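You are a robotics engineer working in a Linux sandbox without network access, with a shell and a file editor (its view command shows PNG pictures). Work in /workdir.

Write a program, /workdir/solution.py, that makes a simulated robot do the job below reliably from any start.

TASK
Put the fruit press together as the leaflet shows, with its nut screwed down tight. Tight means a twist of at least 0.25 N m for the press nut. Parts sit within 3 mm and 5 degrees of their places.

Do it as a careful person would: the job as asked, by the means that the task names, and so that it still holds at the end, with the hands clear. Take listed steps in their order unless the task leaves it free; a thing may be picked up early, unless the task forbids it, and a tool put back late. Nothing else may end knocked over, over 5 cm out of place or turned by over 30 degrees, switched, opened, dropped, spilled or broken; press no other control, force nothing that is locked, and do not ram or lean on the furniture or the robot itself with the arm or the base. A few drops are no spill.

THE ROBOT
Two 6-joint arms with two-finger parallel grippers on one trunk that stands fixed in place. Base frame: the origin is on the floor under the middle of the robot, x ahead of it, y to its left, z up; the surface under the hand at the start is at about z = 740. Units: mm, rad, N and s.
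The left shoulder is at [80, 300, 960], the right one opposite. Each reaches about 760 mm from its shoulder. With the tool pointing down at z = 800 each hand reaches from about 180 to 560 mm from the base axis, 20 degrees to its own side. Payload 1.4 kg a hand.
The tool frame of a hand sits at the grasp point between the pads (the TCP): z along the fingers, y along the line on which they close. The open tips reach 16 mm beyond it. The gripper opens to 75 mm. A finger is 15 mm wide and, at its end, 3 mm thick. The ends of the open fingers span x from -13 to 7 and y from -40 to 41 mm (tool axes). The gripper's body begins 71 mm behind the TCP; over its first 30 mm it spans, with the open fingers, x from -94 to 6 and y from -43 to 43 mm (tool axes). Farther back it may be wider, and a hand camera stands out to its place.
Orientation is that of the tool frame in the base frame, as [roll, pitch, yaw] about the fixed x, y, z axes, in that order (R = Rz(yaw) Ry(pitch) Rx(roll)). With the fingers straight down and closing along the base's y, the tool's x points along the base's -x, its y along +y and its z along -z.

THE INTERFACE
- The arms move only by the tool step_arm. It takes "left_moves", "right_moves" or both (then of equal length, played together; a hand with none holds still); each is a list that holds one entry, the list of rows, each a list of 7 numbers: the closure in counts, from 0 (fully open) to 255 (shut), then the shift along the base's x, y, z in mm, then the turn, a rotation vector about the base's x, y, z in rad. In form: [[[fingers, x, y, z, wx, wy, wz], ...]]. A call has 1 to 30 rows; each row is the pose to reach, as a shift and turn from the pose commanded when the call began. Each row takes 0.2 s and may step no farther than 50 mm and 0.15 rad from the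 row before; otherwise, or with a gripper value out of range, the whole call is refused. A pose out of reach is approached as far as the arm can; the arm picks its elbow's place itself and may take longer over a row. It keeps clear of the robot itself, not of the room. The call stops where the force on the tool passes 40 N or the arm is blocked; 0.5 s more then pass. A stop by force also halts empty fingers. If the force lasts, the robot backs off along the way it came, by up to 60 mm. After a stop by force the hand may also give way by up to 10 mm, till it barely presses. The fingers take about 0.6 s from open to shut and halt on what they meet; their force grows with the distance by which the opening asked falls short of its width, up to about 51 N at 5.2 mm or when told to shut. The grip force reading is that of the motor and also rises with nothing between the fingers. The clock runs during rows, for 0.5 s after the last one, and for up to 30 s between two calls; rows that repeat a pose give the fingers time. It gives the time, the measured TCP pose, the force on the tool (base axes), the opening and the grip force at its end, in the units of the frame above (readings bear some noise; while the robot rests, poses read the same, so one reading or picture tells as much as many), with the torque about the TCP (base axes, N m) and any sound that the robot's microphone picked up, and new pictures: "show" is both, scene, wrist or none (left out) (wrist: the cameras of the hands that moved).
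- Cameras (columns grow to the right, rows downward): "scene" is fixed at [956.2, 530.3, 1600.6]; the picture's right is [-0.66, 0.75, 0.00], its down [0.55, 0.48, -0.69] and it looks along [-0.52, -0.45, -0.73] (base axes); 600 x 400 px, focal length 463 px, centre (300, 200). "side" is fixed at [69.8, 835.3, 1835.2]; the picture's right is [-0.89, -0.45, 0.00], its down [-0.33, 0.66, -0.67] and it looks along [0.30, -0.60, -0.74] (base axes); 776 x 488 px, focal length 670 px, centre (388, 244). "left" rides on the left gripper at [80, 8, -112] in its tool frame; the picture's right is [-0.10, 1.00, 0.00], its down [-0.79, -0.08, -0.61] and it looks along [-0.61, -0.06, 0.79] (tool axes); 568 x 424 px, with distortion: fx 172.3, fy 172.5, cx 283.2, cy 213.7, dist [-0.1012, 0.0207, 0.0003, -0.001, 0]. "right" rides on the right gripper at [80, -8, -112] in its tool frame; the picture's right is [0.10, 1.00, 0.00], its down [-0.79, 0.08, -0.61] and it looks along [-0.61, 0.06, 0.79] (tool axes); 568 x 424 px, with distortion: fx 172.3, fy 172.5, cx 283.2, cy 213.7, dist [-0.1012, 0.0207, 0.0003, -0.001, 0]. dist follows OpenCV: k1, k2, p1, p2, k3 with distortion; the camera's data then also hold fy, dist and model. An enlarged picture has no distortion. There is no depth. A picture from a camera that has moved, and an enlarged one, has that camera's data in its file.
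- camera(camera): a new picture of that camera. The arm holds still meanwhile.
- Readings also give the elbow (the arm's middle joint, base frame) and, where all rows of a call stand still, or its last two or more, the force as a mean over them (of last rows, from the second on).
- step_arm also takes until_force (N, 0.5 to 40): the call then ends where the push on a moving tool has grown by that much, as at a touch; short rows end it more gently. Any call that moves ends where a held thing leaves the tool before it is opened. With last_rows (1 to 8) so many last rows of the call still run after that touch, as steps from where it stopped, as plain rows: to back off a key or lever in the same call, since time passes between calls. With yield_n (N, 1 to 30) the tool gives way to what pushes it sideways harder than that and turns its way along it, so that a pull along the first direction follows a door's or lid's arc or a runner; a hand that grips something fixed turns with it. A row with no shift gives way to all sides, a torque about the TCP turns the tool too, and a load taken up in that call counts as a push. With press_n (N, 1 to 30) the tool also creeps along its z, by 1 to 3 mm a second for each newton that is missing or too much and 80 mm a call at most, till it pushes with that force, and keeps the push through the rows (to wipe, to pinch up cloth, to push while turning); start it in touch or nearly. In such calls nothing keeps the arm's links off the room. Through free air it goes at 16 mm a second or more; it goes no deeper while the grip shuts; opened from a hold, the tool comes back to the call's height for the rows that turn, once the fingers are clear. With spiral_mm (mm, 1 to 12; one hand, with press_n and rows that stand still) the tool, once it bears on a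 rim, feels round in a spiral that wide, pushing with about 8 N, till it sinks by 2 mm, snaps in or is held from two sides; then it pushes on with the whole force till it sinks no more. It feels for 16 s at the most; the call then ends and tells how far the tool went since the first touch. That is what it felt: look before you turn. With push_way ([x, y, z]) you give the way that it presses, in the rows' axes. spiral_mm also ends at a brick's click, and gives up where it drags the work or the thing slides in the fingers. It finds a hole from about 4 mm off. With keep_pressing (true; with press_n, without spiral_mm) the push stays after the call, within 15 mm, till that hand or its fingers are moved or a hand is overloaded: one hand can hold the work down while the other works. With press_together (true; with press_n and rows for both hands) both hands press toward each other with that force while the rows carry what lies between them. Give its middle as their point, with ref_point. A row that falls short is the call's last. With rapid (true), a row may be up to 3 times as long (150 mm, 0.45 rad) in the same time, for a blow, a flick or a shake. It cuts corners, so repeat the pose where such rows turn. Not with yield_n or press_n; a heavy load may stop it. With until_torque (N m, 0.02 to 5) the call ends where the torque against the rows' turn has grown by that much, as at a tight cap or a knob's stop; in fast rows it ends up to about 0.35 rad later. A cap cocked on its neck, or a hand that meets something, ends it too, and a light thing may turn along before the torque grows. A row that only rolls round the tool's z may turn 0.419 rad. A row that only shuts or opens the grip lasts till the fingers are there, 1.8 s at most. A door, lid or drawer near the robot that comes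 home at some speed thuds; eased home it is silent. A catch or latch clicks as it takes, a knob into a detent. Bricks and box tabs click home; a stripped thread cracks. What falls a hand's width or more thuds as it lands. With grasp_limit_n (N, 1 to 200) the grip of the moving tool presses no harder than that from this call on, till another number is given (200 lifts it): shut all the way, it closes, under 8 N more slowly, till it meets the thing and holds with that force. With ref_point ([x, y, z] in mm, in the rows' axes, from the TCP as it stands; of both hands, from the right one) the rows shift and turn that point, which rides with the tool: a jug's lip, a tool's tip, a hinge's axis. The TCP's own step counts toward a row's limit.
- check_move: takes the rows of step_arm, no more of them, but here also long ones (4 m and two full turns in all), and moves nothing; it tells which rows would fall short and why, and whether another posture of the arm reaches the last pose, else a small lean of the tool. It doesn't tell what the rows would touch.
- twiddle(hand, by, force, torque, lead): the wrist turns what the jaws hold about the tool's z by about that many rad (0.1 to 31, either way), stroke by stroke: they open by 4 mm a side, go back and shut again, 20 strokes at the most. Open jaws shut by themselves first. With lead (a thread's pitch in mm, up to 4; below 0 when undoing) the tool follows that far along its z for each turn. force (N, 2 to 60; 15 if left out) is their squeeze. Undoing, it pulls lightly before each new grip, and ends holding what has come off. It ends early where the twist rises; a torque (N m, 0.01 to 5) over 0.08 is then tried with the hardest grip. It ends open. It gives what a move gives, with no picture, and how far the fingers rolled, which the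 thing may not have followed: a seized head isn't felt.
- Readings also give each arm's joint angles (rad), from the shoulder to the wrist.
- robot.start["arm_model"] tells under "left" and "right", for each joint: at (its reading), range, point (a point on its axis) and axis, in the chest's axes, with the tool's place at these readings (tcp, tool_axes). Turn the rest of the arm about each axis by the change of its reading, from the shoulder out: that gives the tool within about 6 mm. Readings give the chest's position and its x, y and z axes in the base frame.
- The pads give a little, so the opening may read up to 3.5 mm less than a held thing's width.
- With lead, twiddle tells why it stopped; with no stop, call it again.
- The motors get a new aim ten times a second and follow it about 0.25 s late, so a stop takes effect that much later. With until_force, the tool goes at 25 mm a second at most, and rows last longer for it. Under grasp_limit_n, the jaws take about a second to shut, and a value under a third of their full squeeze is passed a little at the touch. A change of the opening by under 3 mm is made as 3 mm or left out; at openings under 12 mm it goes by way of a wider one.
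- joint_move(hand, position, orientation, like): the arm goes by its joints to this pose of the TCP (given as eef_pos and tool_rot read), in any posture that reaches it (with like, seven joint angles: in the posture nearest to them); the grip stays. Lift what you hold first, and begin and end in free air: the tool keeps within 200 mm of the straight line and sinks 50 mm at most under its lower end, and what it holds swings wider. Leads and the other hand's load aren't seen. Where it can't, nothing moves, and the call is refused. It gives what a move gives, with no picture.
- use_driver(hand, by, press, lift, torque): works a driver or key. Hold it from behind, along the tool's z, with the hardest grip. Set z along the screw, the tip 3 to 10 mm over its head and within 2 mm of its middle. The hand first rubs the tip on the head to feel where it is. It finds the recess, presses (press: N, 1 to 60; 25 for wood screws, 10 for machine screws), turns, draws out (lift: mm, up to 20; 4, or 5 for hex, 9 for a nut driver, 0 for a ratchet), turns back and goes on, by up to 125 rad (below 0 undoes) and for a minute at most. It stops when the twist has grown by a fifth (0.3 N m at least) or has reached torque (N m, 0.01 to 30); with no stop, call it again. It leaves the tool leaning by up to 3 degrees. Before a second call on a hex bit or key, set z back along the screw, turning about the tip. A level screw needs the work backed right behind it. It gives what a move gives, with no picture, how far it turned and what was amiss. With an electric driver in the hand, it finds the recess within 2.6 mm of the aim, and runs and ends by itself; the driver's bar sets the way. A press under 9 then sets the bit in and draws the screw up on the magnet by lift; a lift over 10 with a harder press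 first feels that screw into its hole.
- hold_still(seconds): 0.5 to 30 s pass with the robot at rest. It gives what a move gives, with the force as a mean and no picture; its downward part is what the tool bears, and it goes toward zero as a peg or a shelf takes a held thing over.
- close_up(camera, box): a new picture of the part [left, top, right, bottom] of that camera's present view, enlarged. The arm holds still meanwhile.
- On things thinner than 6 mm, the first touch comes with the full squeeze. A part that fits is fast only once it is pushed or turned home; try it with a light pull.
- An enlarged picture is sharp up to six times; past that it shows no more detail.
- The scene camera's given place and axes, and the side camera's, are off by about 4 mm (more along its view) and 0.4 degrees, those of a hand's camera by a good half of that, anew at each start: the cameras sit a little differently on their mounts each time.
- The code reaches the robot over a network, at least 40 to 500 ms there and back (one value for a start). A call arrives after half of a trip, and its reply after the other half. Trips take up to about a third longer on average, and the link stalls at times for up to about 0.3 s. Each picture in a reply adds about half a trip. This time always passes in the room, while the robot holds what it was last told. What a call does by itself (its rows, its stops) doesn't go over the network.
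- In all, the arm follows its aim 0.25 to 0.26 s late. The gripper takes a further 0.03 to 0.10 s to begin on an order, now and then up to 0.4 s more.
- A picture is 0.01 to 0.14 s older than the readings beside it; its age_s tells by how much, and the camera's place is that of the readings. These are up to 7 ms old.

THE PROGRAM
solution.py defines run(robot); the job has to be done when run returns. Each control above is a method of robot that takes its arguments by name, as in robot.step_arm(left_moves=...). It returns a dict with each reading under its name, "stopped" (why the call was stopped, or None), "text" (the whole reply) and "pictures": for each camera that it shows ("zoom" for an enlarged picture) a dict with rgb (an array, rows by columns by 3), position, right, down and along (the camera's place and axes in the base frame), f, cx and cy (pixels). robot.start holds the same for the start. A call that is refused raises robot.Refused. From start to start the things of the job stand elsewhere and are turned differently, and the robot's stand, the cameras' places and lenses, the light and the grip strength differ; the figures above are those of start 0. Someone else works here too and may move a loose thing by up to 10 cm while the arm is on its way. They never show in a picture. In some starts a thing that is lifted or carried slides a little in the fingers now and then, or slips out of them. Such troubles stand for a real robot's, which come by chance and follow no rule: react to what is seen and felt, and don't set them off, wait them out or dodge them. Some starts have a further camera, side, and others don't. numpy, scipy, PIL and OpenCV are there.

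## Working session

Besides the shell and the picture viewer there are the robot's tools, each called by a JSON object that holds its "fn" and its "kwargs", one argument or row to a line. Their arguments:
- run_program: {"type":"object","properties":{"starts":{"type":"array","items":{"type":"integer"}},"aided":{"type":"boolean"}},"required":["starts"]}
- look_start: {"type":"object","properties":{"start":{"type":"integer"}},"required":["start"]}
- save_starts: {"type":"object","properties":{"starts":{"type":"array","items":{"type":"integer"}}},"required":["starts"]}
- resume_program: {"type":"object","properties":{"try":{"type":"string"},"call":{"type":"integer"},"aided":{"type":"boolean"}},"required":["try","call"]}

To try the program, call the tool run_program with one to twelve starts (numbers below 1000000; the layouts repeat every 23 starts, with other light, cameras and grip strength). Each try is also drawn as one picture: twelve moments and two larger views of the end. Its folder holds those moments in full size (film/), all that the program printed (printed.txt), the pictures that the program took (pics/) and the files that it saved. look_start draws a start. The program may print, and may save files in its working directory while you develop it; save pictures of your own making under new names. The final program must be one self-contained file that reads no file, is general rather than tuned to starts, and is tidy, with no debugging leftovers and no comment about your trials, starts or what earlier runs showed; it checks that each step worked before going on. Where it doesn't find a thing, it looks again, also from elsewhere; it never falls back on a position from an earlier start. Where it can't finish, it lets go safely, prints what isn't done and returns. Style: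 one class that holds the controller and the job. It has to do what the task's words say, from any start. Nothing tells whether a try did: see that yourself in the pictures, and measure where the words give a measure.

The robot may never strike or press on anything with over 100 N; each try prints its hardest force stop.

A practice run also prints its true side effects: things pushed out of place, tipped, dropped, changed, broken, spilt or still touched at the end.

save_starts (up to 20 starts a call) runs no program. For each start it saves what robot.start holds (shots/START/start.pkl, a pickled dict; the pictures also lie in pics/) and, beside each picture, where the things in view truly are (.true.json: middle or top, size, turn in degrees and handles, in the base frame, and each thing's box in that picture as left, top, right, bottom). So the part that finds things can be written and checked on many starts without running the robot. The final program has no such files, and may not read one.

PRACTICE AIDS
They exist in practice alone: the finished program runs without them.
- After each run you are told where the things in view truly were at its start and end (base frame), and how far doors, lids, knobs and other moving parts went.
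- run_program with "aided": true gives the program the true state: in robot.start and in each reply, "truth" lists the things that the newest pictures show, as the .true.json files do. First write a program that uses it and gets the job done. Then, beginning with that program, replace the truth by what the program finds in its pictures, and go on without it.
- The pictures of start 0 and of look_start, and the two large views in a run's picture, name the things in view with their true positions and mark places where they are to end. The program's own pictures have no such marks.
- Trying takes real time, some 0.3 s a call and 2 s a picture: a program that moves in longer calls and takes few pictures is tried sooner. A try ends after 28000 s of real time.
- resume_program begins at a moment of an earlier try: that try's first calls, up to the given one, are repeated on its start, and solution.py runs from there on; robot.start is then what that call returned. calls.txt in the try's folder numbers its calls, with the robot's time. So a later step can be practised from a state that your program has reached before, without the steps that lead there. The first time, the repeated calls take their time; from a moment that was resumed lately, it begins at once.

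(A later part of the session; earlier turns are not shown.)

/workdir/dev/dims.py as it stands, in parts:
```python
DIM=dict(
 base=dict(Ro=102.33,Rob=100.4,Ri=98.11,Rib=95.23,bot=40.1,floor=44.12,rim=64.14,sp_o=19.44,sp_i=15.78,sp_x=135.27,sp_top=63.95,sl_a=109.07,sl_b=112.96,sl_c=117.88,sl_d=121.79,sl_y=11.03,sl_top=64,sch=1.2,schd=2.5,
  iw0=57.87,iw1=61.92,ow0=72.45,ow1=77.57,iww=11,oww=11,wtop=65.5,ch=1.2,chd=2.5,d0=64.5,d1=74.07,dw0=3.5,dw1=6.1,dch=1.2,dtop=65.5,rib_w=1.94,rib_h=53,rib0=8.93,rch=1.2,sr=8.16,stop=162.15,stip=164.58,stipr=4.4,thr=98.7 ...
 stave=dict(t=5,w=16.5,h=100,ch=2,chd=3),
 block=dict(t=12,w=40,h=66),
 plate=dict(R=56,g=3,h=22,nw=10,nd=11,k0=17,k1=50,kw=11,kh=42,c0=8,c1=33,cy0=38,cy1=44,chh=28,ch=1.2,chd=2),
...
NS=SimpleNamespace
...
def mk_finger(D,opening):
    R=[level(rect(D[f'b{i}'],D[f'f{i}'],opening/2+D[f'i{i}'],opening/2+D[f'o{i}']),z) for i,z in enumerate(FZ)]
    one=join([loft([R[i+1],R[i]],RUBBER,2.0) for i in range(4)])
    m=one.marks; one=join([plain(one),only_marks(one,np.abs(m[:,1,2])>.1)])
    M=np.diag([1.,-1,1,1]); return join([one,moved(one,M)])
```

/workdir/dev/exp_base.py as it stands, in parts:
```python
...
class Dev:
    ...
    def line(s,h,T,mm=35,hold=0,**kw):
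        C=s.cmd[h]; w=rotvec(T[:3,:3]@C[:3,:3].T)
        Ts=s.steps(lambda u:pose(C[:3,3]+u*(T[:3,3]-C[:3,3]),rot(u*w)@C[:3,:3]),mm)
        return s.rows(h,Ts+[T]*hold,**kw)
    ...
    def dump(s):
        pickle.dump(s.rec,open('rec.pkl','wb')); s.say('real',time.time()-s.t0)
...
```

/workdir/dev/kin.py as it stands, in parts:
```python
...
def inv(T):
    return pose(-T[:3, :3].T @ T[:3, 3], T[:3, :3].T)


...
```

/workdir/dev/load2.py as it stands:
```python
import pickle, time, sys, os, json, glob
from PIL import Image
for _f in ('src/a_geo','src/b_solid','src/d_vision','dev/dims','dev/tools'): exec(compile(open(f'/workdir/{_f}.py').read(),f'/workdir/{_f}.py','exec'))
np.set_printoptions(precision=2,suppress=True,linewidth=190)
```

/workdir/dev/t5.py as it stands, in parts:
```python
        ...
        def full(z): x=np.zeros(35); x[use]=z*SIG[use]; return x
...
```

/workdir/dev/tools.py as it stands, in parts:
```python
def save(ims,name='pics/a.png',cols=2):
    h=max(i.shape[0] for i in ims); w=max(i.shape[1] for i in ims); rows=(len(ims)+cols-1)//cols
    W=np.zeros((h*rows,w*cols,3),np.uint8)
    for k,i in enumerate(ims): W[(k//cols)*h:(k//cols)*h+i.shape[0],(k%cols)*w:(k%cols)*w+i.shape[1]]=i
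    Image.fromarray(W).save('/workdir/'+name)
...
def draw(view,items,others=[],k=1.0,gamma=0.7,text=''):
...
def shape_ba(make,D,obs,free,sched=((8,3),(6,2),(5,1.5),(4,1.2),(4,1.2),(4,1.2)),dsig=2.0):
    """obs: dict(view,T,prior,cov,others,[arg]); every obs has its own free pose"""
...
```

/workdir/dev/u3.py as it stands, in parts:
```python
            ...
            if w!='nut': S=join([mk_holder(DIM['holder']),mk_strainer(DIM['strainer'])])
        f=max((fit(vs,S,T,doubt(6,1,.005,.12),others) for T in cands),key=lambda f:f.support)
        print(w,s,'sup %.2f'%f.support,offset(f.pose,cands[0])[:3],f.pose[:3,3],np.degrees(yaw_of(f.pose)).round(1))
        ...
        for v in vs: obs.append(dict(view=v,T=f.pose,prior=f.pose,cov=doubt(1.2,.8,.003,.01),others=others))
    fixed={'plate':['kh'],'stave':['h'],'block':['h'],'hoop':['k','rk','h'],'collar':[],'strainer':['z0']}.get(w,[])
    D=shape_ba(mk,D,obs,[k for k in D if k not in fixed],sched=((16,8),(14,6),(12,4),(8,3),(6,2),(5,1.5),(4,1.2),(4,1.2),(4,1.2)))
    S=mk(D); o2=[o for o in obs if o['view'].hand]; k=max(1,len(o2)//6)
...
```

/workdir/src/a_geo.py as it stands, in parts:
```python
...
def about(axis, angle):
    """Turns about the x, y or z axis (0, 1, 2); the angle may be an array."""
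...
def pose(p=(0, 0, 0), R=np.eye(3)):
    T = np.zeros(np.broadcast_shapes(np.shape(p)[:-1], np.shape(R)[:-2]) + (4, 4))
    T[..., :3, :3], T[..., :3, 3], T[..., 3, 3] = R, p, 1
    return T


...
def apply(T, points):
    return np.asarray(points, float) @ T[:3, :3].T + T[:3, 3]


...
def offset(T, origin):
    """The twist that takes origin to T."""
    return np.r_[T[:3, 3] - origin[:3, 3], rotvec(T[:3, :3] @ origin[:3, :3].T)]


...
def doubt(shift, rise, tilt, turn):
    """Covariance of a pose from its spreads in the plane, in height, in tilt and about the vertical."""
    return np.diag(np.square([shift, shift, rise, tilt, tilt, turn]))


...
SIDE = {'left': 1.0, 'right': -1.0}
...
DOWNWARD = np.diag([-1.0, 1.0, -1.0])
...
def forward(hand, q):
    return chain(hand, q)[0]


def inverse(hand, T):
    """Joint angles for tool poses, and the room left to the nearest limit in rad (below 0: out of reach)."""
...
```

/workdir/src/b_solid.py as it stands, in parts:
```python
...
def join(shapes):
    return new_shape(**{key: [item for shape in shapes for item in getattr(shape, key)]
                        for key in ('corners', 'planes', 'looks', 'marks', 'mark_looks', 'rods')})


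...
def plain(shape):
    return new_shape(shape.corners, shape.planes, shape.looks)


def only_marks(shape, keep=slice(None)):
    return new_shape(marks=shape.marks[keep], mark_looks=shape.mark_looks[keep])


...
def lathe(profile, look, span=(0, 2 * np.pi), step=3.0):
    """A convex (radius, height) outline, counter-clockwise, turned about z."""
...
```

View /workdir/pics/c2_f.png

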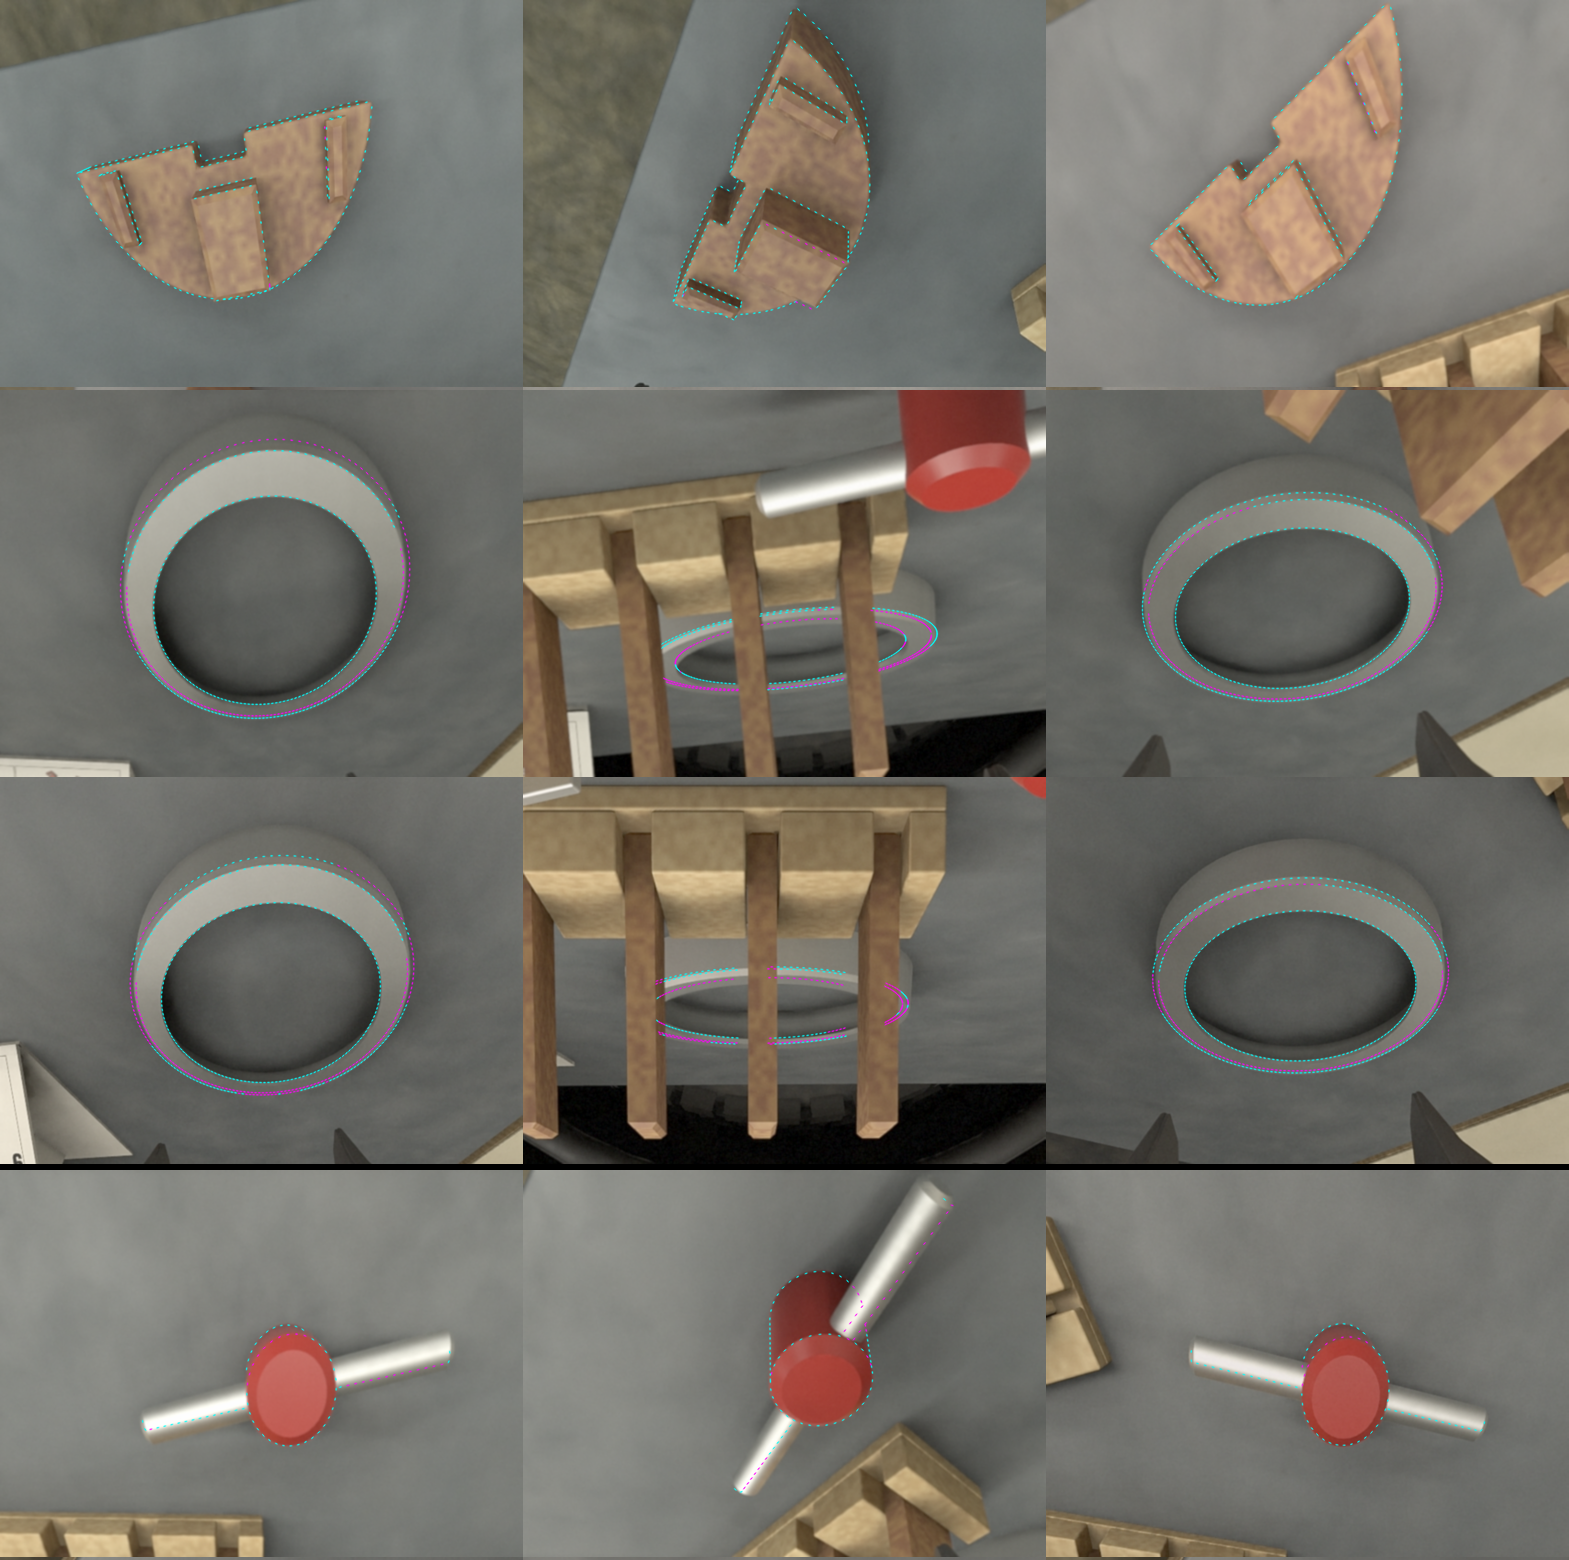

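```bash
cd /workdir && cat >> dev/dims.py <<'E'
DIM['base'].update(Rob=100.5,Ri=98.1,bot=42.3,floor=46.15,rim=66.14,sp_o=19.44,sp_i=15.73,sp_x=135.3,sp_top=66,sl_a=109.05,sl_b=112.95,sl_c=117.85,sl_d=121.8,sl_y=11,sl_top=65.1,sch=.01,schd=.1,iw0=57.87,iw1=61.91,ow0=72.42,ow1=77.56,wtop=66.7,ch=.01,chd=.1,d0=65.6,d1=74.05,dch=.01,dtop=66.9,rib_w=2,rib_h=54.2,rib0=8.9,rch=.01,stop=164.15,stip=166.5,thr=100.7,fh=6.4)
DIM['plate'].update(R=56,nd=10,k0=16,k1=50,kw=12,c0=5,c1=28,cy0=39,cy1=46,chh=30,ch=2,chd=2)
DIM['stave'].update(ch=1.8,chd=2.2); DIM['rack'].update(W=30,W2=30,gap=6); DIM['collar'].update(R=28,t=9,r=18,hole=8.7)
DIM['holder'].update(X=20.6,Y=25,b=8,h=18,gap=2.85); DIM['strainer'].update(t=1.7,w=14.85,h=44,z0=8); DIM['nut'].update(r=17,h=42,r2=13,ch=4,bz=31,br=3.5,bl=59)
DIM['hoop']=dict(ri=63,ro=79.5,h=23,t=3)
def mk_hoop(D):
    d=NS(**D); lip=lathe([(d.ri,d.h-d.t),(d.ro,d.h-d.t),(d.ro,d.h),(d.ri,d.h)],STEEL,step=5); sk=lathe([(d.ro-3,0),(d.ro,0),(d.ro,d.h-d.t),(d.ro-3,d.h-d.t)],STEEL)
    m=lip.marks[:,0]; return join([plain(lip),plain(sk),only_marks(lip,(m[:,2]>d.h-1)|(np.hypot(m[:,0],m[:,1])<d.ri+1))])
E
sed -i "s/^D=pickle.load(open('\/tmp\/dbase.pkl.*/D=DIM['base']/" dev/u2.py; sed -i "s/'hoop':\['k','rk','h'\]/'hoop':['h']/; s/doubt(6,1,.005,.12)/doubt(6,2,.005,.12)/; s/((16,8),(14,6),(12,4),(8,3),(6,2),(5,1.5),/((8,3),(6,2),(5,1.5),/" dev/u3.py; sed -i "s/for k in D if k not in fixed\]/for k in D if k not in fixed+['br']]/" dev/u3.py
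python dev/u2.py | grep -v sup | grep -v '^[lr]'; python dev/u3.py plate,block,stave,rack,collar,hoop,nut,holder,strainer
cat > dev/u4.py <<'E'
exec(open('/workdir/dev/load2.py').read())
V=pickle.load(open('/tmp/v5.pkl','rb')); D=DIM['finger']; obs=[]
for s in V:
    for n,v in V[s][0].items():
        if 'fing' in n and '255' not in n:
            op=round(v.r[v.hand+'_opening']); obs.append(dict(view=v,T=v.tool,prior=v.tool,cov=doubt(.7,.5,.002,.002),others=[],arg=(op,),name=(s,n)))
D=shape_ba(mk_finger,D,obs,list(D),sched=((20,9),(16,7),(14,6),(12,4),(10,3),(8,3),(6,2),(5,1.5),(4,1.2),(4,1.2),(4,1.2)),dsig=3)
for o in obs: print(o['name'],'%.2f'%o['w'],(inv(o['prior'])@o['T'])[:3,3])
pickle.dump(D,open('/tmp/dfing.pkl','wb'))
save([draw(o['view'],[(mk_finger(D,*o['arg']),o['T'])],k=.92,gamma=.55) for o in (obs[0],obs[4],obs[9])],'pics/fit_fing.png',3)
E
python dev/u4.py
```

```text
0 [513.29 -49.41  -0.  ] [-3.28  0.88  6.08  0.01  0.01 -0.  ]
3 [518.21 -52.79   0.  ] [-3.06 -1.48  4.08  0.   -0.    0.  ]
12 [521.15 -50.22   0.  ] [-0.67 -1.5   4.4  -0.01  0.01  0.  ]
plate 0 sup 0.71 [-2.24 -2.41 -0.8 ] [ 336.29 -370.7   739.2 ] 2.0
plate 3 sup 0.67 [-1.3  -2.57 -0.23] [ 363.   -433.54  739.77] 17.6
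plate 12 sup 0.69 [-1.35 -1.56  0.71] [ 368.36 -387.2   740.71] -28.2
n 12 w 0.77 rms 0.67 R=56.22(0.10), g=3.21(0.12), h=21.93(0.10), nw=9.81(0.10), nd=9.63(0.14), k0=16.10(0.14), k1=49.72(0.18), kw=12.19(0.06), c0=5.12(0.14), c1=28.26(0.19), cy0=39.24(0.08), cy1=46.22(0.09), chh=29.56(0.18), ch=1.97(0.09), chd=2.17(0.20)
block 0 sup 0.72 [-1.21  0.73 -1.81] [ 612.91 -245.77  738.19] -86.5
block 3 sup 0.62 [-0.02 -0.54 -0.41] [ 588.27 -263.31  739.59] -79.6
block 12 sup 0.77 [-3.27 -0.75  0.23] [ 649.24 -243.72  740.23] -90.9
n 5 w 0.75 rms 0.63 t=12.07(0.06), w=40.29(0.14)
stave 0 sup 0.62 [-1.55 -1.33 -0.52] [ 513.56 -257.74  747.48] -95.3
stave 3 sup 0.59 [-1.44 -1.14  0.9 ] [ 487.87 -319.95  748.9 ] -86.5
stave 12 sup 0.65 [-0.82 -1.67  0.15] [ 516.77 -293.89  748.15] -97.8
n 16 w 0.67 rms 0.47 t=5.09(0.04), w=16.57(0.06), ch=1.71(0.06), chd=1.96(0.10)
rack 0 sup 0.66 [-1.75 -1.67 -0.65] [ 513.36 -258.08  739.35] -95.7
rack 3 sup 0.61 [-1.51 -0.8   1.03] [ 487.8  -319.61  741.03] -86.4
rack 12 sup 0.66 [-1.25 -1.47  0.1 ] [ 516.34 -293.69  740.1 ] -97.7
n 16 w 0.71 rms 0.53 L=101.68(0.22), W=29.97(0.05), b=6.73(0.13), h=27.25(0.09), gap=5.90(0.03), W2=29.95(0.04), L2=101.80(0.09)
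collar 0 sup 0.52 [-1.49 -0.41  1.2 ] [363.9   59.31 741.2 ] -99.2
collar 3 sup 0.58 [-0.98  0.75  1.37] [377.18  57.9  741.37] -74.1
collar 12 sup 0.59 [-0.37  0.87  1.16] [384.53  94.41 741.16] -83.7
n 12 w 0.70 rms 0.44 R=28.05(0.04), t=8.80(0.11), r=18.08(0.05), h=15.98(0.12), hole=8.73(0.05)
hoop 0 sup 0.62 [ 0.55  1.39 -4.16] [639.15 304.87 735.84] -81.3
hoop 3 sup 0.61 [ 1.17  2.18 -2.52] [686.25 284.46 737.48] -85.9
hoop 12 sup 0.59 [ 3.12  2.49 -5.64] [663.67 286.53 734.36] -97.6
n 9 w 0.63 rms 1.01 ri=63.42(0.11), ro=79.63(0.12), t=3.00(2.00)
nut 0 sup 0.49 [ 0.58  2.79 -0.93] [407.89 358.31 739.07] 102.4
nut 3 sup 0.46 [-1.04  1.31 -1.47] [402.36 359.46 738.53] 86.9
nut 12 sup 0.50 [ 0.34 -1.32 -2.37] [385.08 336.86 737.63] 93.3
n 15 w 0.64 rms 0.81 r=16.95(0.04), h=40.86(0.83), r2=12.92(0.97), ch=4.24(0.83), bz=30.17(0.17), bl=60.14(0.14)
holder 0 sup 0.57 [ 1.39  1.31 -0.28] [514.35  91.13 739.72] 30.0
holder 3 sup 0.46 [ 5.27  3.81 -0.11] [402.35 229.07 739.89] 20.1
holder 12 sup 0.54 [ 4.81  2.81 -0.61] [429.71 196.74 739.39] -169.1
n 14 w 0.76 rms 0.56 X=20.76(0.04), Y=25.09(0.04), b=7.03(0.11), h=17.41(0.10), gap=2.89(0.05)
strainer 0 sup 0.57 [ 1.39  1.31 -0.28] [514.35  91.13 739.72] 30.0
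strainer 3 sup 0.46 [ 5.27  3.81 -0.11] [402.35 229.07 739.89] 20.1
strainer 12 sup 0.54 [ 4.81  2.81 -0.61] [429.71 196.74 739.39] -169.1
n 14 w 0.57 rms 0.42 t=1.62(0.04), w=14.91(0.07), h=44.43(0.43)
n 18 w 0.72 rms 0.41 f0=5.75(0.95), f1=6.53(0.63), f2=5.33(0.51), f3=7.86(0.44), f4=6.62(0.70), b0=-7.37(1.73), b1=-9.61(1.18), b2=-20.46(1.00), b3=-36.10(0.95), b4=-57.61(1.81), i0=0.50(0.25), i1=-0.02(0.16), i2=0.22(0.15), i3=1.27(0.15), i4=2.96(0.41), o0=2.16(0.81), o1=3.41(0.41), o2=5.86(0.34), o3=8.75(0.36), o4=19.55(0.67)
(0, 'left_fing0') 0.75 [ 0.62 -0.45 -0.33]
(0, 'left_fing120') 0.64 [ 0.46 -0.39 -0.04]
(0, 'left_fing200') 0.61 [ 0.58 -0.34  0.1 ]
(0, 'right_fing0') 0.78 [0.26 1.14 0.57]
(0, 'right_fing120') 0.73 [0.6  1.09 0.47]
(0, 'right_fing200') 0.73 [0.62 1.1  0.27]
(3, 'left_fing0') 0.76 [-0.14 -1.25 -0.25]
(3, 'left_fing120') 0.65 [-0.16 -1.15 -0.07]
(3, 'left_fing200') 0.66 [ 0.07 -1.07  0.01]
(3, 'right_fing0') 0.77 [-0.88  0.09 -0.33]
(3, 'right_fing120') 0.72 [-0.74 -0.05 -0.14]
(3, 'right_fing200') 0.72 [-0.45  0.06 -0.09]
(12, 'left_fing0') 0.77 [-0.2  -0.86 -0.23]
(12, 'left_fing120') 0.68 [-0.13 -0.92 -0.05]
(12, 'left_fing200') 0.67 [ 0.04 -0.89  0.  ]
(12, 'right_fing0') 0.79 [ 0.1   0.39 -0.12]
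(12, 'right_fing120') 0.73 [0.11 0.68 0.05]
(12, 'right_fing200') 0.73 [0.33 0.57 0.13]
```

View /workdir/pics/fit_fing.png

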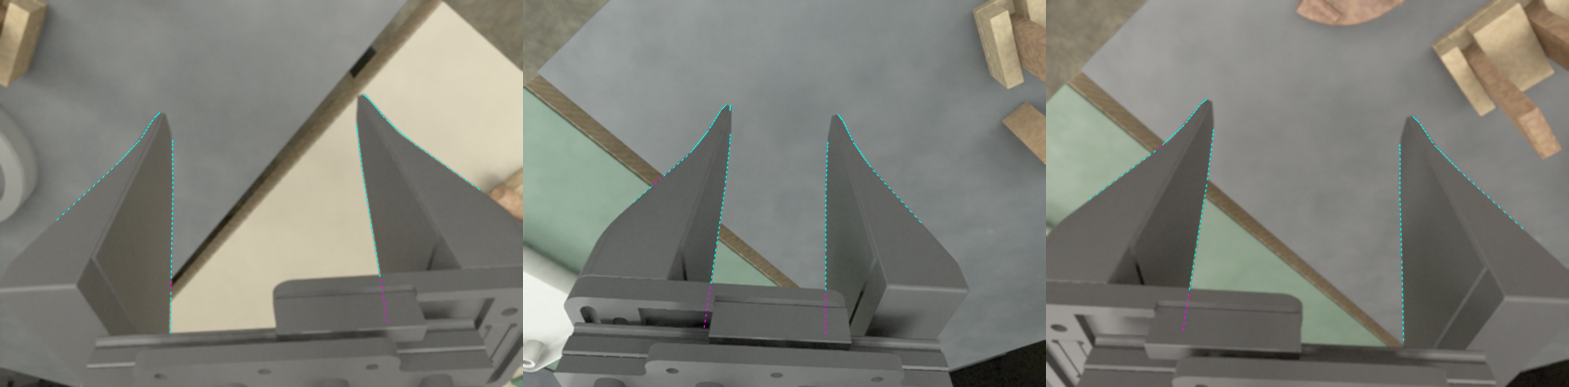

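```bash
cd /workdir
cat > dev/e4.py <<'E'
import pickle
def read_pose(r,h): return pose(r[h+'_eef_pos'],Rotation.from_euler('xyz',r[h+'_tool_rot']).as_matrix())
def run(robot):
    log=open('log.txt','w'); rng=np.random.default_rng(1); data=[]; cmd={}
    def go(qs,tag):
        kw={}
        for h in SIDE:
            C=cmd[h]; kw[h+'_moves']=[[[0,*map(float,offset(forward(h,q),C))] for q in qs[h]]]; cmd[h]=forward(h,qs[h][-1])
        r=robot.step_arm(**kw)
        for h in SIDE: data.append((tag,h,np.array(qs[h]),inverse(h,read_pose(r,h))[0],r[h+'_joint angles'],r['clock']))
        return r
    for P,yaw,lean in(((540,130,960),-.3,.55),((470,140,930),.5,.3)):
        q0={}
        for h,s in SIDE.items():
            T=pose([P[0],P[1]*s,P[2]],about(2,yaw*s)@about(1,-lean)@DOWNWARD); q0[h]=inverse(h,T)[0]
            r=robot.joint_move(hand=h,position=[float(x) for x in T[:3,3]],orientation=[float(x) for x in Rotation.from_matrix(T[:3,:3]).as_euler('xyz')]); cmd[h]=T
            print(r['text'],np.degrees(inverse(h,read_pose(r,h))[0]-q0[h]),file=log)
        last=dict(q0)
        for n in (1,2,4,8):
            for i in range(22):
                to={h:q0[h]+np.radians(rng.uniform(-1.6,1.6,6)) for h in SIDE}
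                r=go({h:[last[h]+(to[h]-last[h])*(k+1)/n for k in range(n)] for h in SIDE},f'ramp{n}'); last=to
                if i%6==0: go({h:[to[h]]*3 for h in SIDE},'stay')
        for tag,prof in(('back',[1.3,1.3,.7,.3,0]),('dither',[1.2,-1,.8,-.6,.4,-.2,0]),('slowdither',[1.1,1.1,-.8,-.8,.55,.55,-.3,-.3,0])):
            for i in range(12):
                to={h:q0[h]+np.radians(rng.uniform(-.5,.5,6)) for h in SIDE}
                go({h:[to[h]-np.radians(a)*np.array([.6,1,1,-1,.8,.8]) for a in prof] for h in SIDE},tag)
        print(r['text'],file=log)
    pickle.dump(data,open('data.pkl','wb'))
E
cat src/a_geo.py dev/e4.py > solution.py
```

```text
(no output)
```

{"fn": "run_program", "kwargs": {
  "starts": [0,3],
  "aided": true
}}

```text
start 0: the program ran to its end; ended at 521 s after 284 calls; force stops 0; side effects: none; picture: runs/007_start0/film.png
truly, at the start (base frame, mm): oak stave middle [504.0, 329.0, 798.0], turned -90.0 degrees; oak stave middle [504.0, 287.0, 798.0], turned -90.0 degrees; oak stave middle [504.0, 245.0, 798.0], turned -90.0 degrees; oak stave middle [504.0, 203.0, 798.0], turned -90.0 degrees; oak stave middle [504.0, 161.0, 798.0], turned -90.0 degrees; oak stave middle [530.0, -174.0, 798.0], turned -96.0 degrees; oak stave middle [526.0, -216.0, 798.0], turned -96.0 degrees; oak stave middle [522.0, -257.0, 798.0], turned -96.0 degrees; oak stave middle [518.0, -299.0, 798.0], turned -96.0 degrees; oak stave middle [513.0, -341.0, 798.0], turned -96.0 degrees; steel hoop middle [645.0, 303.0, 751.0], turned -83.0 degrees; half plate middle [390.0, -110.0, 761.0], turned -117.0 degrees; press block middle [621.0, -247.0, 773.0], turned -86.0 degrees; half plate middle [375.0, -368.0, 761.0],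 turned -88.0 degrees; press block middle [625.0, -346.0, 773.0], turned -74.0 degrees; thrust collar middle [372.0, 59.0, 748.0], turned -102.0 degrees
truly, at the end (base frame, mm): oak stave middle [504.0, 329.0, 798.0], turned -90.0 degrees; oak stave middle [504.0, 287.0, 798.0], turned -90.0 degrees; oak stave middle [504.0, 245.0, 798.0], turned -90.0 degrees; oak stave middle [504.0, 203.0, 798.0], turned -90.0 degrees; oak stave middle [504.0, 161.0, 798.0], turned -90.0 degrees; oak stave middle [530.0, -174.0, 798.0], turned -96.0 degrees; oak stave middle [526.0, -216.0, 798.0], turned -96.0 degrees; oak stave middle [522.0, -257.0, 798.0], turned -96.0 degrees; oak stave middle [518.0, -299.0, 798.0], turned -96.0 degrees; oak stave middle [513.0, -341.0, 798.0], turned -96.0 degrees; steel hoop middle [645.0, 303.0, 751.0], turned -83.0 degrees; half plate middle [390.0, -110.0, 761.0], turned -117.0 degrees; press block middle [621.0, -247.0, 773.0], turned -86.0 degrees; half plate middle [375.0, -368.0, 761.0], turned -88.0 degrees; press block middle [625.0, -346.0, 773.0], turned -74.0 degrees; thrust collar middle [372.0, 59.0, 748.0], turned -102.0 degrees

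start 3: the program ran to its end; ended at 516 s after 284 calls; force stops 0; side effects: none; picture: runs/007_start3/film.png
truly, at the start (base frame, mm): oak stave middle [518.0, 325.0, 798.0], turned -91.0 degrees; oak stave middle [517.0, 284.0, 798.0], turned -91.0 degrees; oak stave middle [516.0, 242.0, 798.0], turned -91.0 degrees; oak stave middle [515.0, 200.0, 798.0], turned -91.0 degrees; oak stave middle [514.0, 158.0, 798.0], turned -91.0 degrees; oak stave middle [486.0, -232.0, 798.0], turned -86.0 degrees; oak stave middle [488.0, -274.0, 798.0], turned -86.0 degrees; oak stave middle [491.0, -316.0, 798.0], turned -86.0 degrees; oak stave middle [494.0, -357.0, 798.0], turned -86.0 degrees; oak stave middle [496.0, -399.0, 798.0], turned -86.0 degrees; steel hoop middle [687.0, 285.0, 751.0], turned -85.0 degrees; half plate middle [387.0, -240.0, 761.0], turned -68.0 degrees; press block middle [590.0, -260.0, 773.0], turned -80.0 degrees; half plate middle [394.0, -419.0, 761.0], turned -72.0 degrees; press block middle [640.0, -332.0, 773.0], turned -119.0 degrees; thrust collar middle [380.0, 60.0, 748.0], turned -74.0 degrees
truly, at the end (base frame, mm): oak stave middle [518.0, 325.0, 798.0], turned -91.0 degrees; oak stave middle [517.0, 284.0, 798.0], turned -91.0 degrees; oak stave middle [516.0, 242.0, 798.0], turned -91.0 degrees; oak stave middle [515.0, 200.0, 798.0], turned -91.0 degrees; oak stave middle [514.0, 158.0, 798.0], turned -91.0 degrees; oak stave middle [486.0, -232.0, 798.0], turned -86.0 degrees; oak stave middle [488.0, -274.0, 798.0], turned -86.0 degrees; oak stave middle [491.0, -316.0, 798.0], turned -86.0 degrees; oak stave middle [494.0, -357.0, 798.0], turned -86.0 degrees; oak stave middle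 [496.0, -399.0, 798.0], turned -86.0 degrees; steel hoop middle [687.0, 285.0, 751.0], turned -85.0 degrees; half plate middle [387.0, -240.0, 761.0], turned -68.0 degrees; press block middle [590.0, -260.0, 773.0], turned -80.0 degrees; half plate middle [394.0, -419.0, 761.0], turned -72.0 degrees; press block middle [640.0, -332.0, 773.0], turned -119.0 degrees; thrust collar middle [380.0, 60.0, 748.0], turned -74.0 degrees
```

```bash
cd /workdir && head -c 2500 runs/007_start0/log.txt; cat > dev/u5.py <<'E'
exec(open('/workdir/dev/load2.py').read())
im=np.full((6*170,4*390,3),255,np.uint8)
for s in (0,3):
    data=pickle.load(open(f'runs/007_start{s}/data.pkl','rb'))
    for h in SIDE:
        d=[x for x in data if x[1]==h]; print(s,h)
        for tag in('back','dither','slowdither'):
            e=np.degrees([x[3]-x[2][-1] for x in d if x[0]==tag]); print('  %-10s'%tag,'mean',e[:12].mean(0),e[12:].mean(0),'sd',np.sqrt((e[:12].var(0)+e[12:].var(0))/2))
        print('  stay',np.degrees([b[3]-a[3] for a,b in zip(d,d[1:]) if b[0]=='stay']).std(0))
        for c,tag in enumerate(('ramp1','ramp2','ramp4','ramp8')):
            for a,b in zip(d,d[1:]):
                if b[0]!=tag: continue
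                x=np.degrees(b[2][-1]-a[3]); y=np.degrees(b[2][-1]-b[3])
                if abs(x).max()>4: continue
                for j in range(6): cv2.circle(im,(int(c*390+195+x[j]*55),int(j*170+85-y[j]*75)),2,[(255,0,0),(0,140,0),(0,0,255),(0,0,0)][(s>0)*2+(h=='left')],-1)
for j in range(6):
    for y in(-.5,0,.5): cv2.line(im,(0,int(j*170+85-y*75)),(1560,int(j*170+85-y*75)),(0,0,0) if y==0 else (200,200,200))
for c in range(4):
    for x in(-1,0,1): cv2.line(im,(c*390+195+55*x,0),(c*390+195+55*x,1020),(200,200,200))
Image.fromarray(im).save('pics/c2_g.png')
E
python dev/u5.py
```

```text
clock: 1.2
left_eef_pos: [538.8, 128.2, 962.1]
left_tool_rot: [-3.14, 0.553, 2.834]
left_ft_force: [-4.9, 1.2, -1.5]
left_moment: [-0.02, -0.01, -0.05]
left_opening: 75.0
left_grasp_force: 0.1
left_joint angles: [0.347, 0.595, 0.0, 1.171, 0.822, 1.59, 0.035]
left_elbow: [217.9, 243.0, 1178.1]
right_eef_pos: [398.1, -300.1, 884.5]
right_tool_rot: [-3.136, 0.003, -3.133]
right_ft_force: [0.4, 0.3, 0.0]
right_moment: [0.0, 0.01, -0.02]
right_opening: 75.0
right_grasp_force: 0.1
right_joint angles: [0.003, 0.468, 0.0, 1.627, 1.042, 1.576, -0.007]
right_elbow: [199.1, -300.1, 1196.1]
chest position: [-0.2, -0.0, 960.0]
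chest axes: [[1.0, -0.0001, 0.0], [0.0001, 1.0, 0.0], [0.0, 0.0, 1.0]] [-0.18462578 -0.31313192  0.08183389  0.05159325 -0.21608688 -0.21727436]
clock: 2.6
left_eef_pos: [539.0, 127.9, 962.0]
left_tool_rot: [-3.14, 0.553, 2.833]
left_ft_force: [-0.1, -0.2, 0.4]
left_moment: [-0.03, -0.01, 0.01]
left_opening: 75.0
left_grasp_force: 0.1
left_joint angles: [0.347, 0.597, 0.0, 1.169, 0.822, 1.59, 0.033]
left_elbow: [217.9, 243.0, 1178.1]
right_eef_pos: [540.1, -129.3, 963.7]
right_tool_rot: [-3.141, 0.56, -2.836]
right_ft_force: [1.8, 1.3, 0.7]
right_moment: [-0.04, 0.01, -0.04]
right_opening: 75.0
right_grasp_force: 0.1
right_joint angles: [0.346, 0.592, 0.0, 1.173, 0.817, 1.592, 0.033]
right_elbow: [217.0, -243.0, 1179.1]
chest position: [-0.3, -0.0, 960.0]
chest axes: [[1.0, 0.0, 0.0001], [0.0, 1.0, 0.0], [-0.0001, 0.0, 1.0]] [ 0.0639482  -0.49521626  0.14860763 -0.2298409   0.08044195  0.23088689]
clock: 175.9
left_eef_pos: [540.9, 139.4, 955.7]
left_tool_rot: [3.14, 0.543, 2.856]
left_ft_force: [0.0, -0.7, 0.7]
left_moment: [0.0, -0.03, 0.01]
left_opening: 75.0
left_grasp_force: 0.0
left_joint angles: [0.326, 0.599, 0.0, 1.19, 0.812, 1.593, 0.035]
left_elbow: [220.1, 246.0, 1177.9]
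right_eef_pos: [533.7, -120.3, 948.4]
right_tool_rot: [3.126, 0.529, -2.819]
right_ft_force: [1.2, 0.4, 0.9]
right_moment: [0.05, 0.01, -0.02]
right_opening: 75.0
right_grasp_force: 0.0
right_joint angles: [0.361, 0.611, 0.0, 1.192, 0.81, 1.574, 0.033]
right_elbow: [220.0, -239.0, 1176.2]
left joints allow a turn about the tool's z of: [2.094, -2.094]
right joints allow a turn about the tool's z of: [2.094, -2.094]
chest position: [-0.2, -0.0, 960.0]
chest axes: [[1.0, 0.0, 0.0], [0.0, 1.0, 0.0], [0.0, 0.0, 1.0]]
clock: 261.5
left_eef_pos: [472.8, 139.6, 934.1]
left_tool_rot: [-3.129, 0.308, -2.637]
left_ft_force: [1.7, 0.4, 0.7]
left_moment: [-0.01, 0.01, -0.06]
left0 left
  back       mean [-0.15 -0.52 -0.03  0.09 -0.28 -0.3 ] [-0.22 -0.32 -0.34  0.16 -0.36 -0.33] sd [0.09 0.21 0.35 0.26 0.12 0.11]
  dither     mean [ 0.04 -0.02  0.21 -0.02 -0.06  0.01] [-0.03  0.09  0.12 -0.06 -0.07 -0.01] sd [0.06 0.15 0.22 0.16 0.11 0.09]
  slowdither mean [ 0.03  0.11 -0.08  0.11 -0.05  0.01] [-0.   -0.02  0.16 -0.1  -0.07 -0.05] sd [0.09 0.14 0.31 0.24 0.09 0.1 ]
  stay [0.04 0.05 0.09 0.09 0.06 0.06]
0 right
  back       mean [-0.19 -0.33  0.13 -0.07 -0.27 -0.31] [-0.23 -0.45 -0.02 -0.07 -0.22 -0.26] sd [0.07 0.26 0.28 0.17 0.11 0.1 ]
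  dither     mean [-0.04  0.01  0.36 -0.17  0.03  0.02] [-0.05 -0.    0.24 -0.01  0.07  0.11] sd [0.08 0.12 0.27 0.2  0.09 0.11]
  slowdither mean [-0.01  0.01  0.33 -0.27 -0.04  0.02] [-0.08 -0.03  0.15  0.01  0.12  0.02] sd [0.09 0.16 0.25 0.16 0.07 0.08]
  stay [0.04 0.06 0.1  0.07 0.05 0.05]
3 left
  back       mean [-0.16 -0.5  -0.04  0.11 -0.27 -0.24] [-0.19 -0.43 -0.23  0.1  -0.43 -0.33] sd [0.06 0.23 0.21 0.19 0.09 0.13]
  dither     mean [-0.05 -0.07  0.18  0.01  0.05  0.08] [-0.06  0.11 -0.03  0.02 -0.05  0.03] sd [0.11 0.18 0.27 0.19 0.1  0.12]
  slowdither mean [ 0.   -0.29  0.65 -0.4  -0.04  0.12] [-0.01  0.    0.06 -0.09 -0.04 -0.03] sd [0.13 0.15 0.33 0.28 0.09 0.11]
  stay [0.02 0.07 0.09 0.1  0.03 0.04]
3 right
  back       mean [-0.18 -0.4  -0.14  0.13 -0.29 -0.27] [-0.18 -0.41 -0.18  0.15 -0.24 -0.32] sd [0.07 0.19 0.19 0.19 0.14 0.11]
  dither     mean [ 0.07  0.11  0.09 -0.02 -0.06 -0.03] [-0.08  0.06  0.16 -0.05  0.11  0.06] sd [0.09 0.19 0.31 0.23 0.1  0.09]
  slowdither mean [-0.01 -0.06  0.36 -0.14 -0.03 -0.02] [-0.07 -0.07  0.28 -0.15  0.12  0.04] sd [0.08 0.22 0.36 0.21 0.15 0.09]
  stay [0.03 0.04 0.08 0.08 0.06 0.05]
```

View /workdir/pics/c2_g.png

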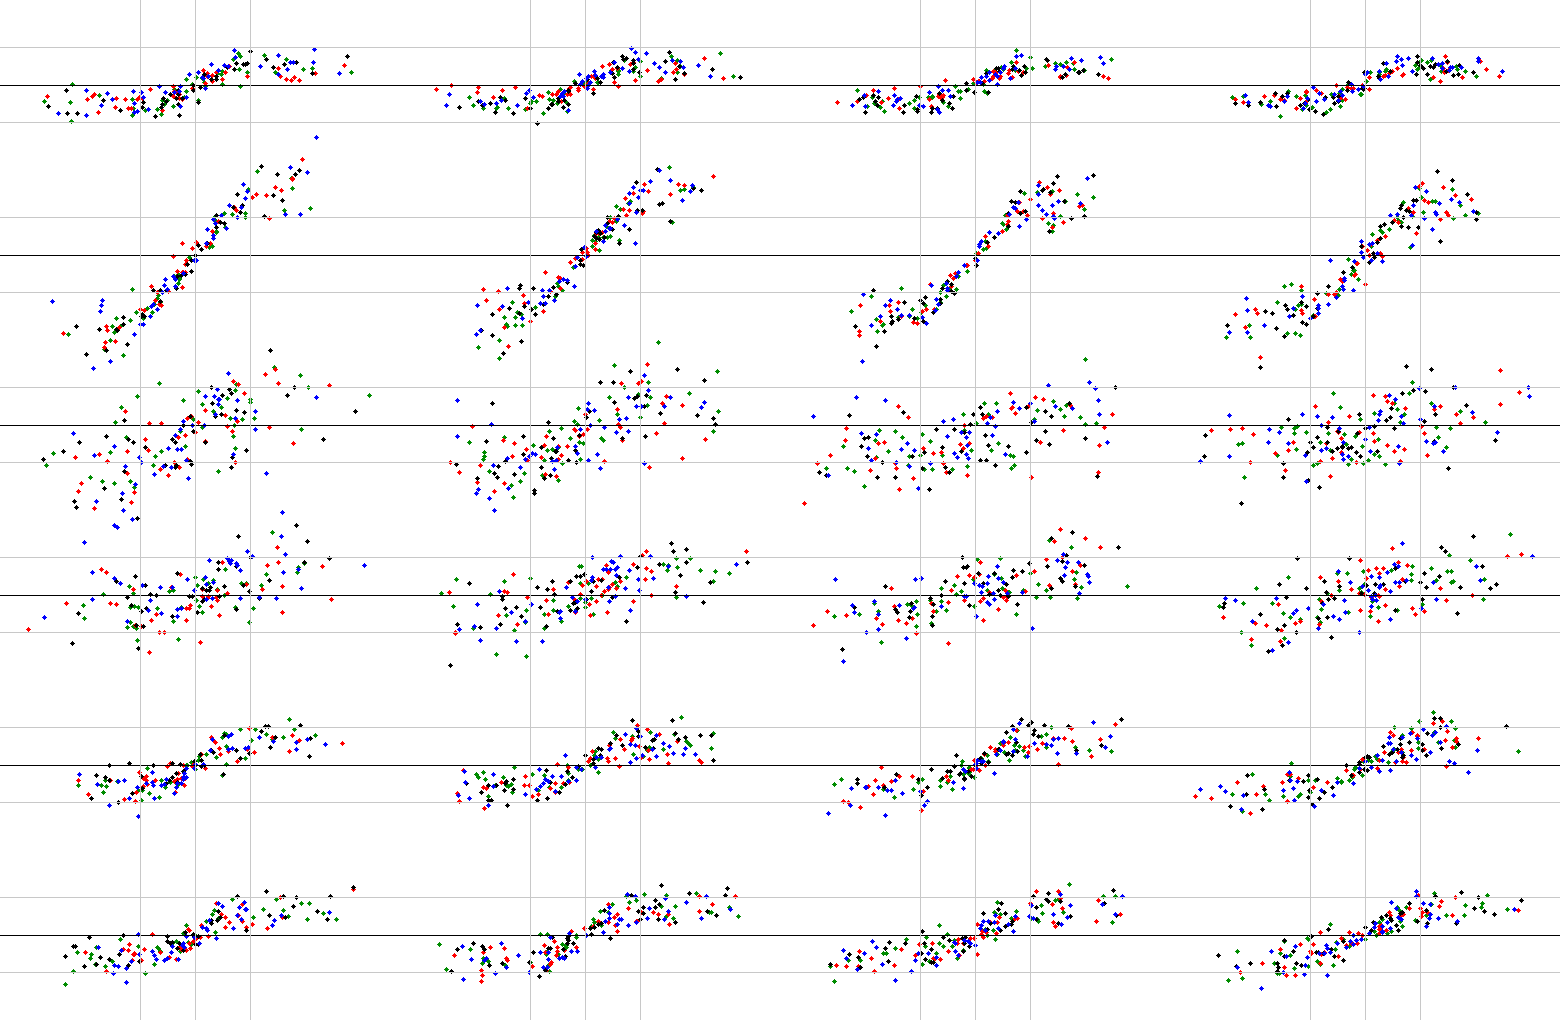

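```bash
cd /workdir && cat > dev/u6.py <<'E'
exec(open('/workdir/dev/load2.py').read())
from scipy.optimize import least_squares
def jo(q,h): s=SIDE[h]; return np.array([-s*q[0],q[1],q[3],q[4],s*(q[5]-np.pi/2),s*q[6]])
R=[]
for s in (0,3):
    data=pickle.load(open(f'runs/007_start{s}/data.pkl','rb'))
    for h in SIDE:
        d=[x for x in data if x[1]==h]
        print('ik-read',np.degrees([x[3]-jo(x[4],h) for x in d]).mean(0),np.degrees([x[3]-jo(x[4],h) for x in d]).std(0))
        for a,b in zip(d,d[1:]):
            if abs(b[2][-1]-a[2][-1]).max()<.08: R.append(dict(s=s,h=h,tag=b[0],aim0=a[2][-1],aim=b[2][-1],q0=jo(a[4],h),q=jo(b[4],h),p0=a[3],p=b[3]))
def tip(h,q): return apply(forward(h,q),[0,0,0])+0 if 0 else apply(forward(h,q),[-80*np.sin(.45)*-1,0,80*np.cos(.45)])
def cart(rs,E):
    out=[]
    for r,e in zip(rs,E):
        d=tip(r['h'],r['q']+e)-tip(r['h'],r['q']); out.append(about(2,-r['q'][0])@d)
    return np.array(out)
for key0,key in(('q0','q'),('p0','p')):
  print(key)
  for tag in('ramp1','ramp2','ramp4','ramp8'):
    rs=[r for r in R if r['tag']==tag]; X=np.degrees([r['aim']-r[key0] for r in rs]); Y=np.degrees([r['aim']-r[key] for r in rs]); L0=np.degrees([r['aim0']-r[key0] for r in rs]); P=[];E=[]
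    for j in range(6):
        f=lambda p:p[0]*np.tanh((X[:,j]-p[2]*L0[:,j])/p[1])+p[2]*L0[:,j]*(1-np.tanh(abs(X[:,j]-L0[:,j])/p[1]))+p[3]-Y[:,j]
        o=least_squares(f,[.4,.6,0,0],bounds=([0,.1,-1,-1],[2,3,1,1])); P.append(o.x); E.append(o.fun)
    E=np.array(E).T; print(tag,'b,w,l0,c',*np.array(P).T,'sd',E.std(0),'tip',cart(rs,np.radians(E)).std(0),'raw',cart(rs,np.radians(Y)).std(0))
  for tag in('back','dither','slowdither'):
    rs=[r for r in R if r['tag']==tag]; c=cart(rs,[r[key]-r['aim'] for r in rs]); print(tag,c.mean(0),c.std(0))
  rs=[r for r in R if r['tag']=='stay']; print('stay',cart(rs,[r[key]-r[key0] for r in rs]).std(0),np.degrees([r[key]-r[key0] for r in rs]).std(0))
E
python dev/u6.py; sed -n 1,12p runs/007_start0/calls.txt | cut -c1-200
```

```text
ik-read [-0.    0.   -0.   -0.    0.    0.01] [0.04 0.05 0.09 0.08 0.06 0.05]
ik-read [-0.    0.    0.01 -0.01 -0.    0.  ] [0.04 0.06 0.09 0.07 0.05 0.05]
ik-read [ 0.    0.01 -0.   -0.    0.    0.  ] [0.04 0.06 0.09 0.08 0.05 0.05]
ik-read [ 0.    0.01 -0.01 -0.01 -0.01 -0.01] [0.04 0.06 0.09 0.07 0.05 0.05]
q
ramp1 b,w,l0,c [0.25 1.09 0.56 0.39 0.3  0.34] [0.57 1.08 1.49 1.84 0.39 0.82] [ 0.28 -0.03  0.37  0.34 -0.12  0.3 ] [-0.01 -0.02 -0.11  0.02  0.01  0.01] sd [0.11 0.16 0.35 0.26 0.13 0.13] tip [1.31 0.89 1.67] raw [2.41 2.17 5.54]
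ramp2 b,w,l0,c [0.23 0.95 0.39 0.31 0.29 0.36] [0.33 0.97 0.53 1.03 0.5  0.68] [-0.31 -0.03 -0.06  0.16  0.09  0.08] [ 0.01 -0.   -0.12  0.02 -0.    0.01] sd [0.1  0.17 0.29 0.22 0.13 0.13] tip [1.2  0.76 1.38] raw [2.46 2.19 5.32]
ramp4 b,w,l0,c [0.22 0.79 0.22 0.41 0.34 0.36] [0.6  0.81 0.6  1.98 0.69 0.82] [ 0.47 -0.    0.39 -0.    0.14 -0.16] [ 0.   -0.04 -0.15  0.03  0.01  0.02] sd [0.09 0.16 0.28 0.22 0.13 0.13] tip [1.17 0.7  1.38] raw [2.35 2.08 5.2 ]
ramp8 b,w,l0,c [0.23 0.82 0.22 0.43 0.35 0.4 ] [0.6  0.96 0.67 2.19 0.62 0.99] [ 0.47  0.12 -0.03 -0.24 -0.34 -0.23] [ 0.01 -0.05 -0.1   0.01 -0.    0.01] sd [0.08 0.18 0.26 0.23 0.15 0.12] tip [1.03 0.67 1.17] raw [1.95 2.04 4.59]
back [ 0.8  -2.4   3.84] [0.92 0.73 2.07]
dither [-0.83 -0.2  -1.09] [1.01 0.74 1.63]
slowdither [-0.55 -0.17 -0.8 ] [1.22 0.78 1.75]
stay [0.33 0.39 0.41] [0.04 0.05 0.04 0.04 0.04 0.03]
p
ramp1 b,w,l0,c [0.25 1.1  0.52 0.33 0.32 0.33] [0.62 1.14 1.42 1.56 0.73 0.71] [0.42 0.03 0.39 0.34 0.51 0.28] [-0.   -0.03 -0.11  0.03  0.01  0.01] sd [0.11 0.17 0.36 0.26 0.13 0.13] tip [1.3  0.86 1.6 ] raw [2.4  2.16 5.48]
ramp2 b,w,l0,c [0.23 0.95 0.39 0.31 0.29 0.35] [0.57 1.03 0.55 1.09 0.5  0.67] [ 0.47 -0.02 -0.13  0.22 -0.07  0.13] [ 0.01 -0.   -0.12  0.03 -0.    0.01] sd [0.1  0.17 0.29 0.22 0.13 0.13] tip [1.16 0.73 1.33] raw [2.42 2.16 5.28]
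ramp4 b,w,l0,c [0.23 0.8  0.2  0.48 0.34 0.36] [0.64 0.79 0.47 2.38 0.69 0.86] [ 0.42  0.    0.47 -0.04  0.09 -0.25] [ 0.01 -0.04 -0.15  0.04  0.    0.02] sd [0.08 0.16 0.29 0.23 0.13 0.13] tip [1.18 0.64 1.37] raw [2.36 2.06 5.23]
ramp8 b,w,l0,c [0.23 0.81 0.27 0.38 0.35 0.41] [0.56 0.9  1.19 1.81 0.65 1.06] [ 0.52  0.14 -0.21 -0.36 -0.29 -0.19] [ 0.01 -0.05 -0.1   0.01 -0.    0.01] sd [0.08 0.18 0.28 0.24 0.14 0.12] tip [1.08 0.61 1.19] raw [1.94 1.99 4.61]
back [ 0.79 -2.45  3.81] [0.85 0.74 2.02]
dither [-0.78 -0.2  -1.14] [0.96 0.74 1.59]
slowdither [-0.54 -0.18 -0.81] [1.19 0.78 1.72]
stay [0.28 0.31 0.29] [0.03 0.06 0.09 0.09 0.05 0.05]
1 1.2 s joint_move
2 2.6 s joint_move
3 3.8 s step_arm
4 5.3 s step_arm
5 6.5 s step_arm
6 7.8 s step_arm
7 9.0 s step_arm
8 10.1 s step_arm
9 11.3 s step_arm
10 12.5 s step_arm
11 14.0 s step_arm
12 15.1 s step_arm
```

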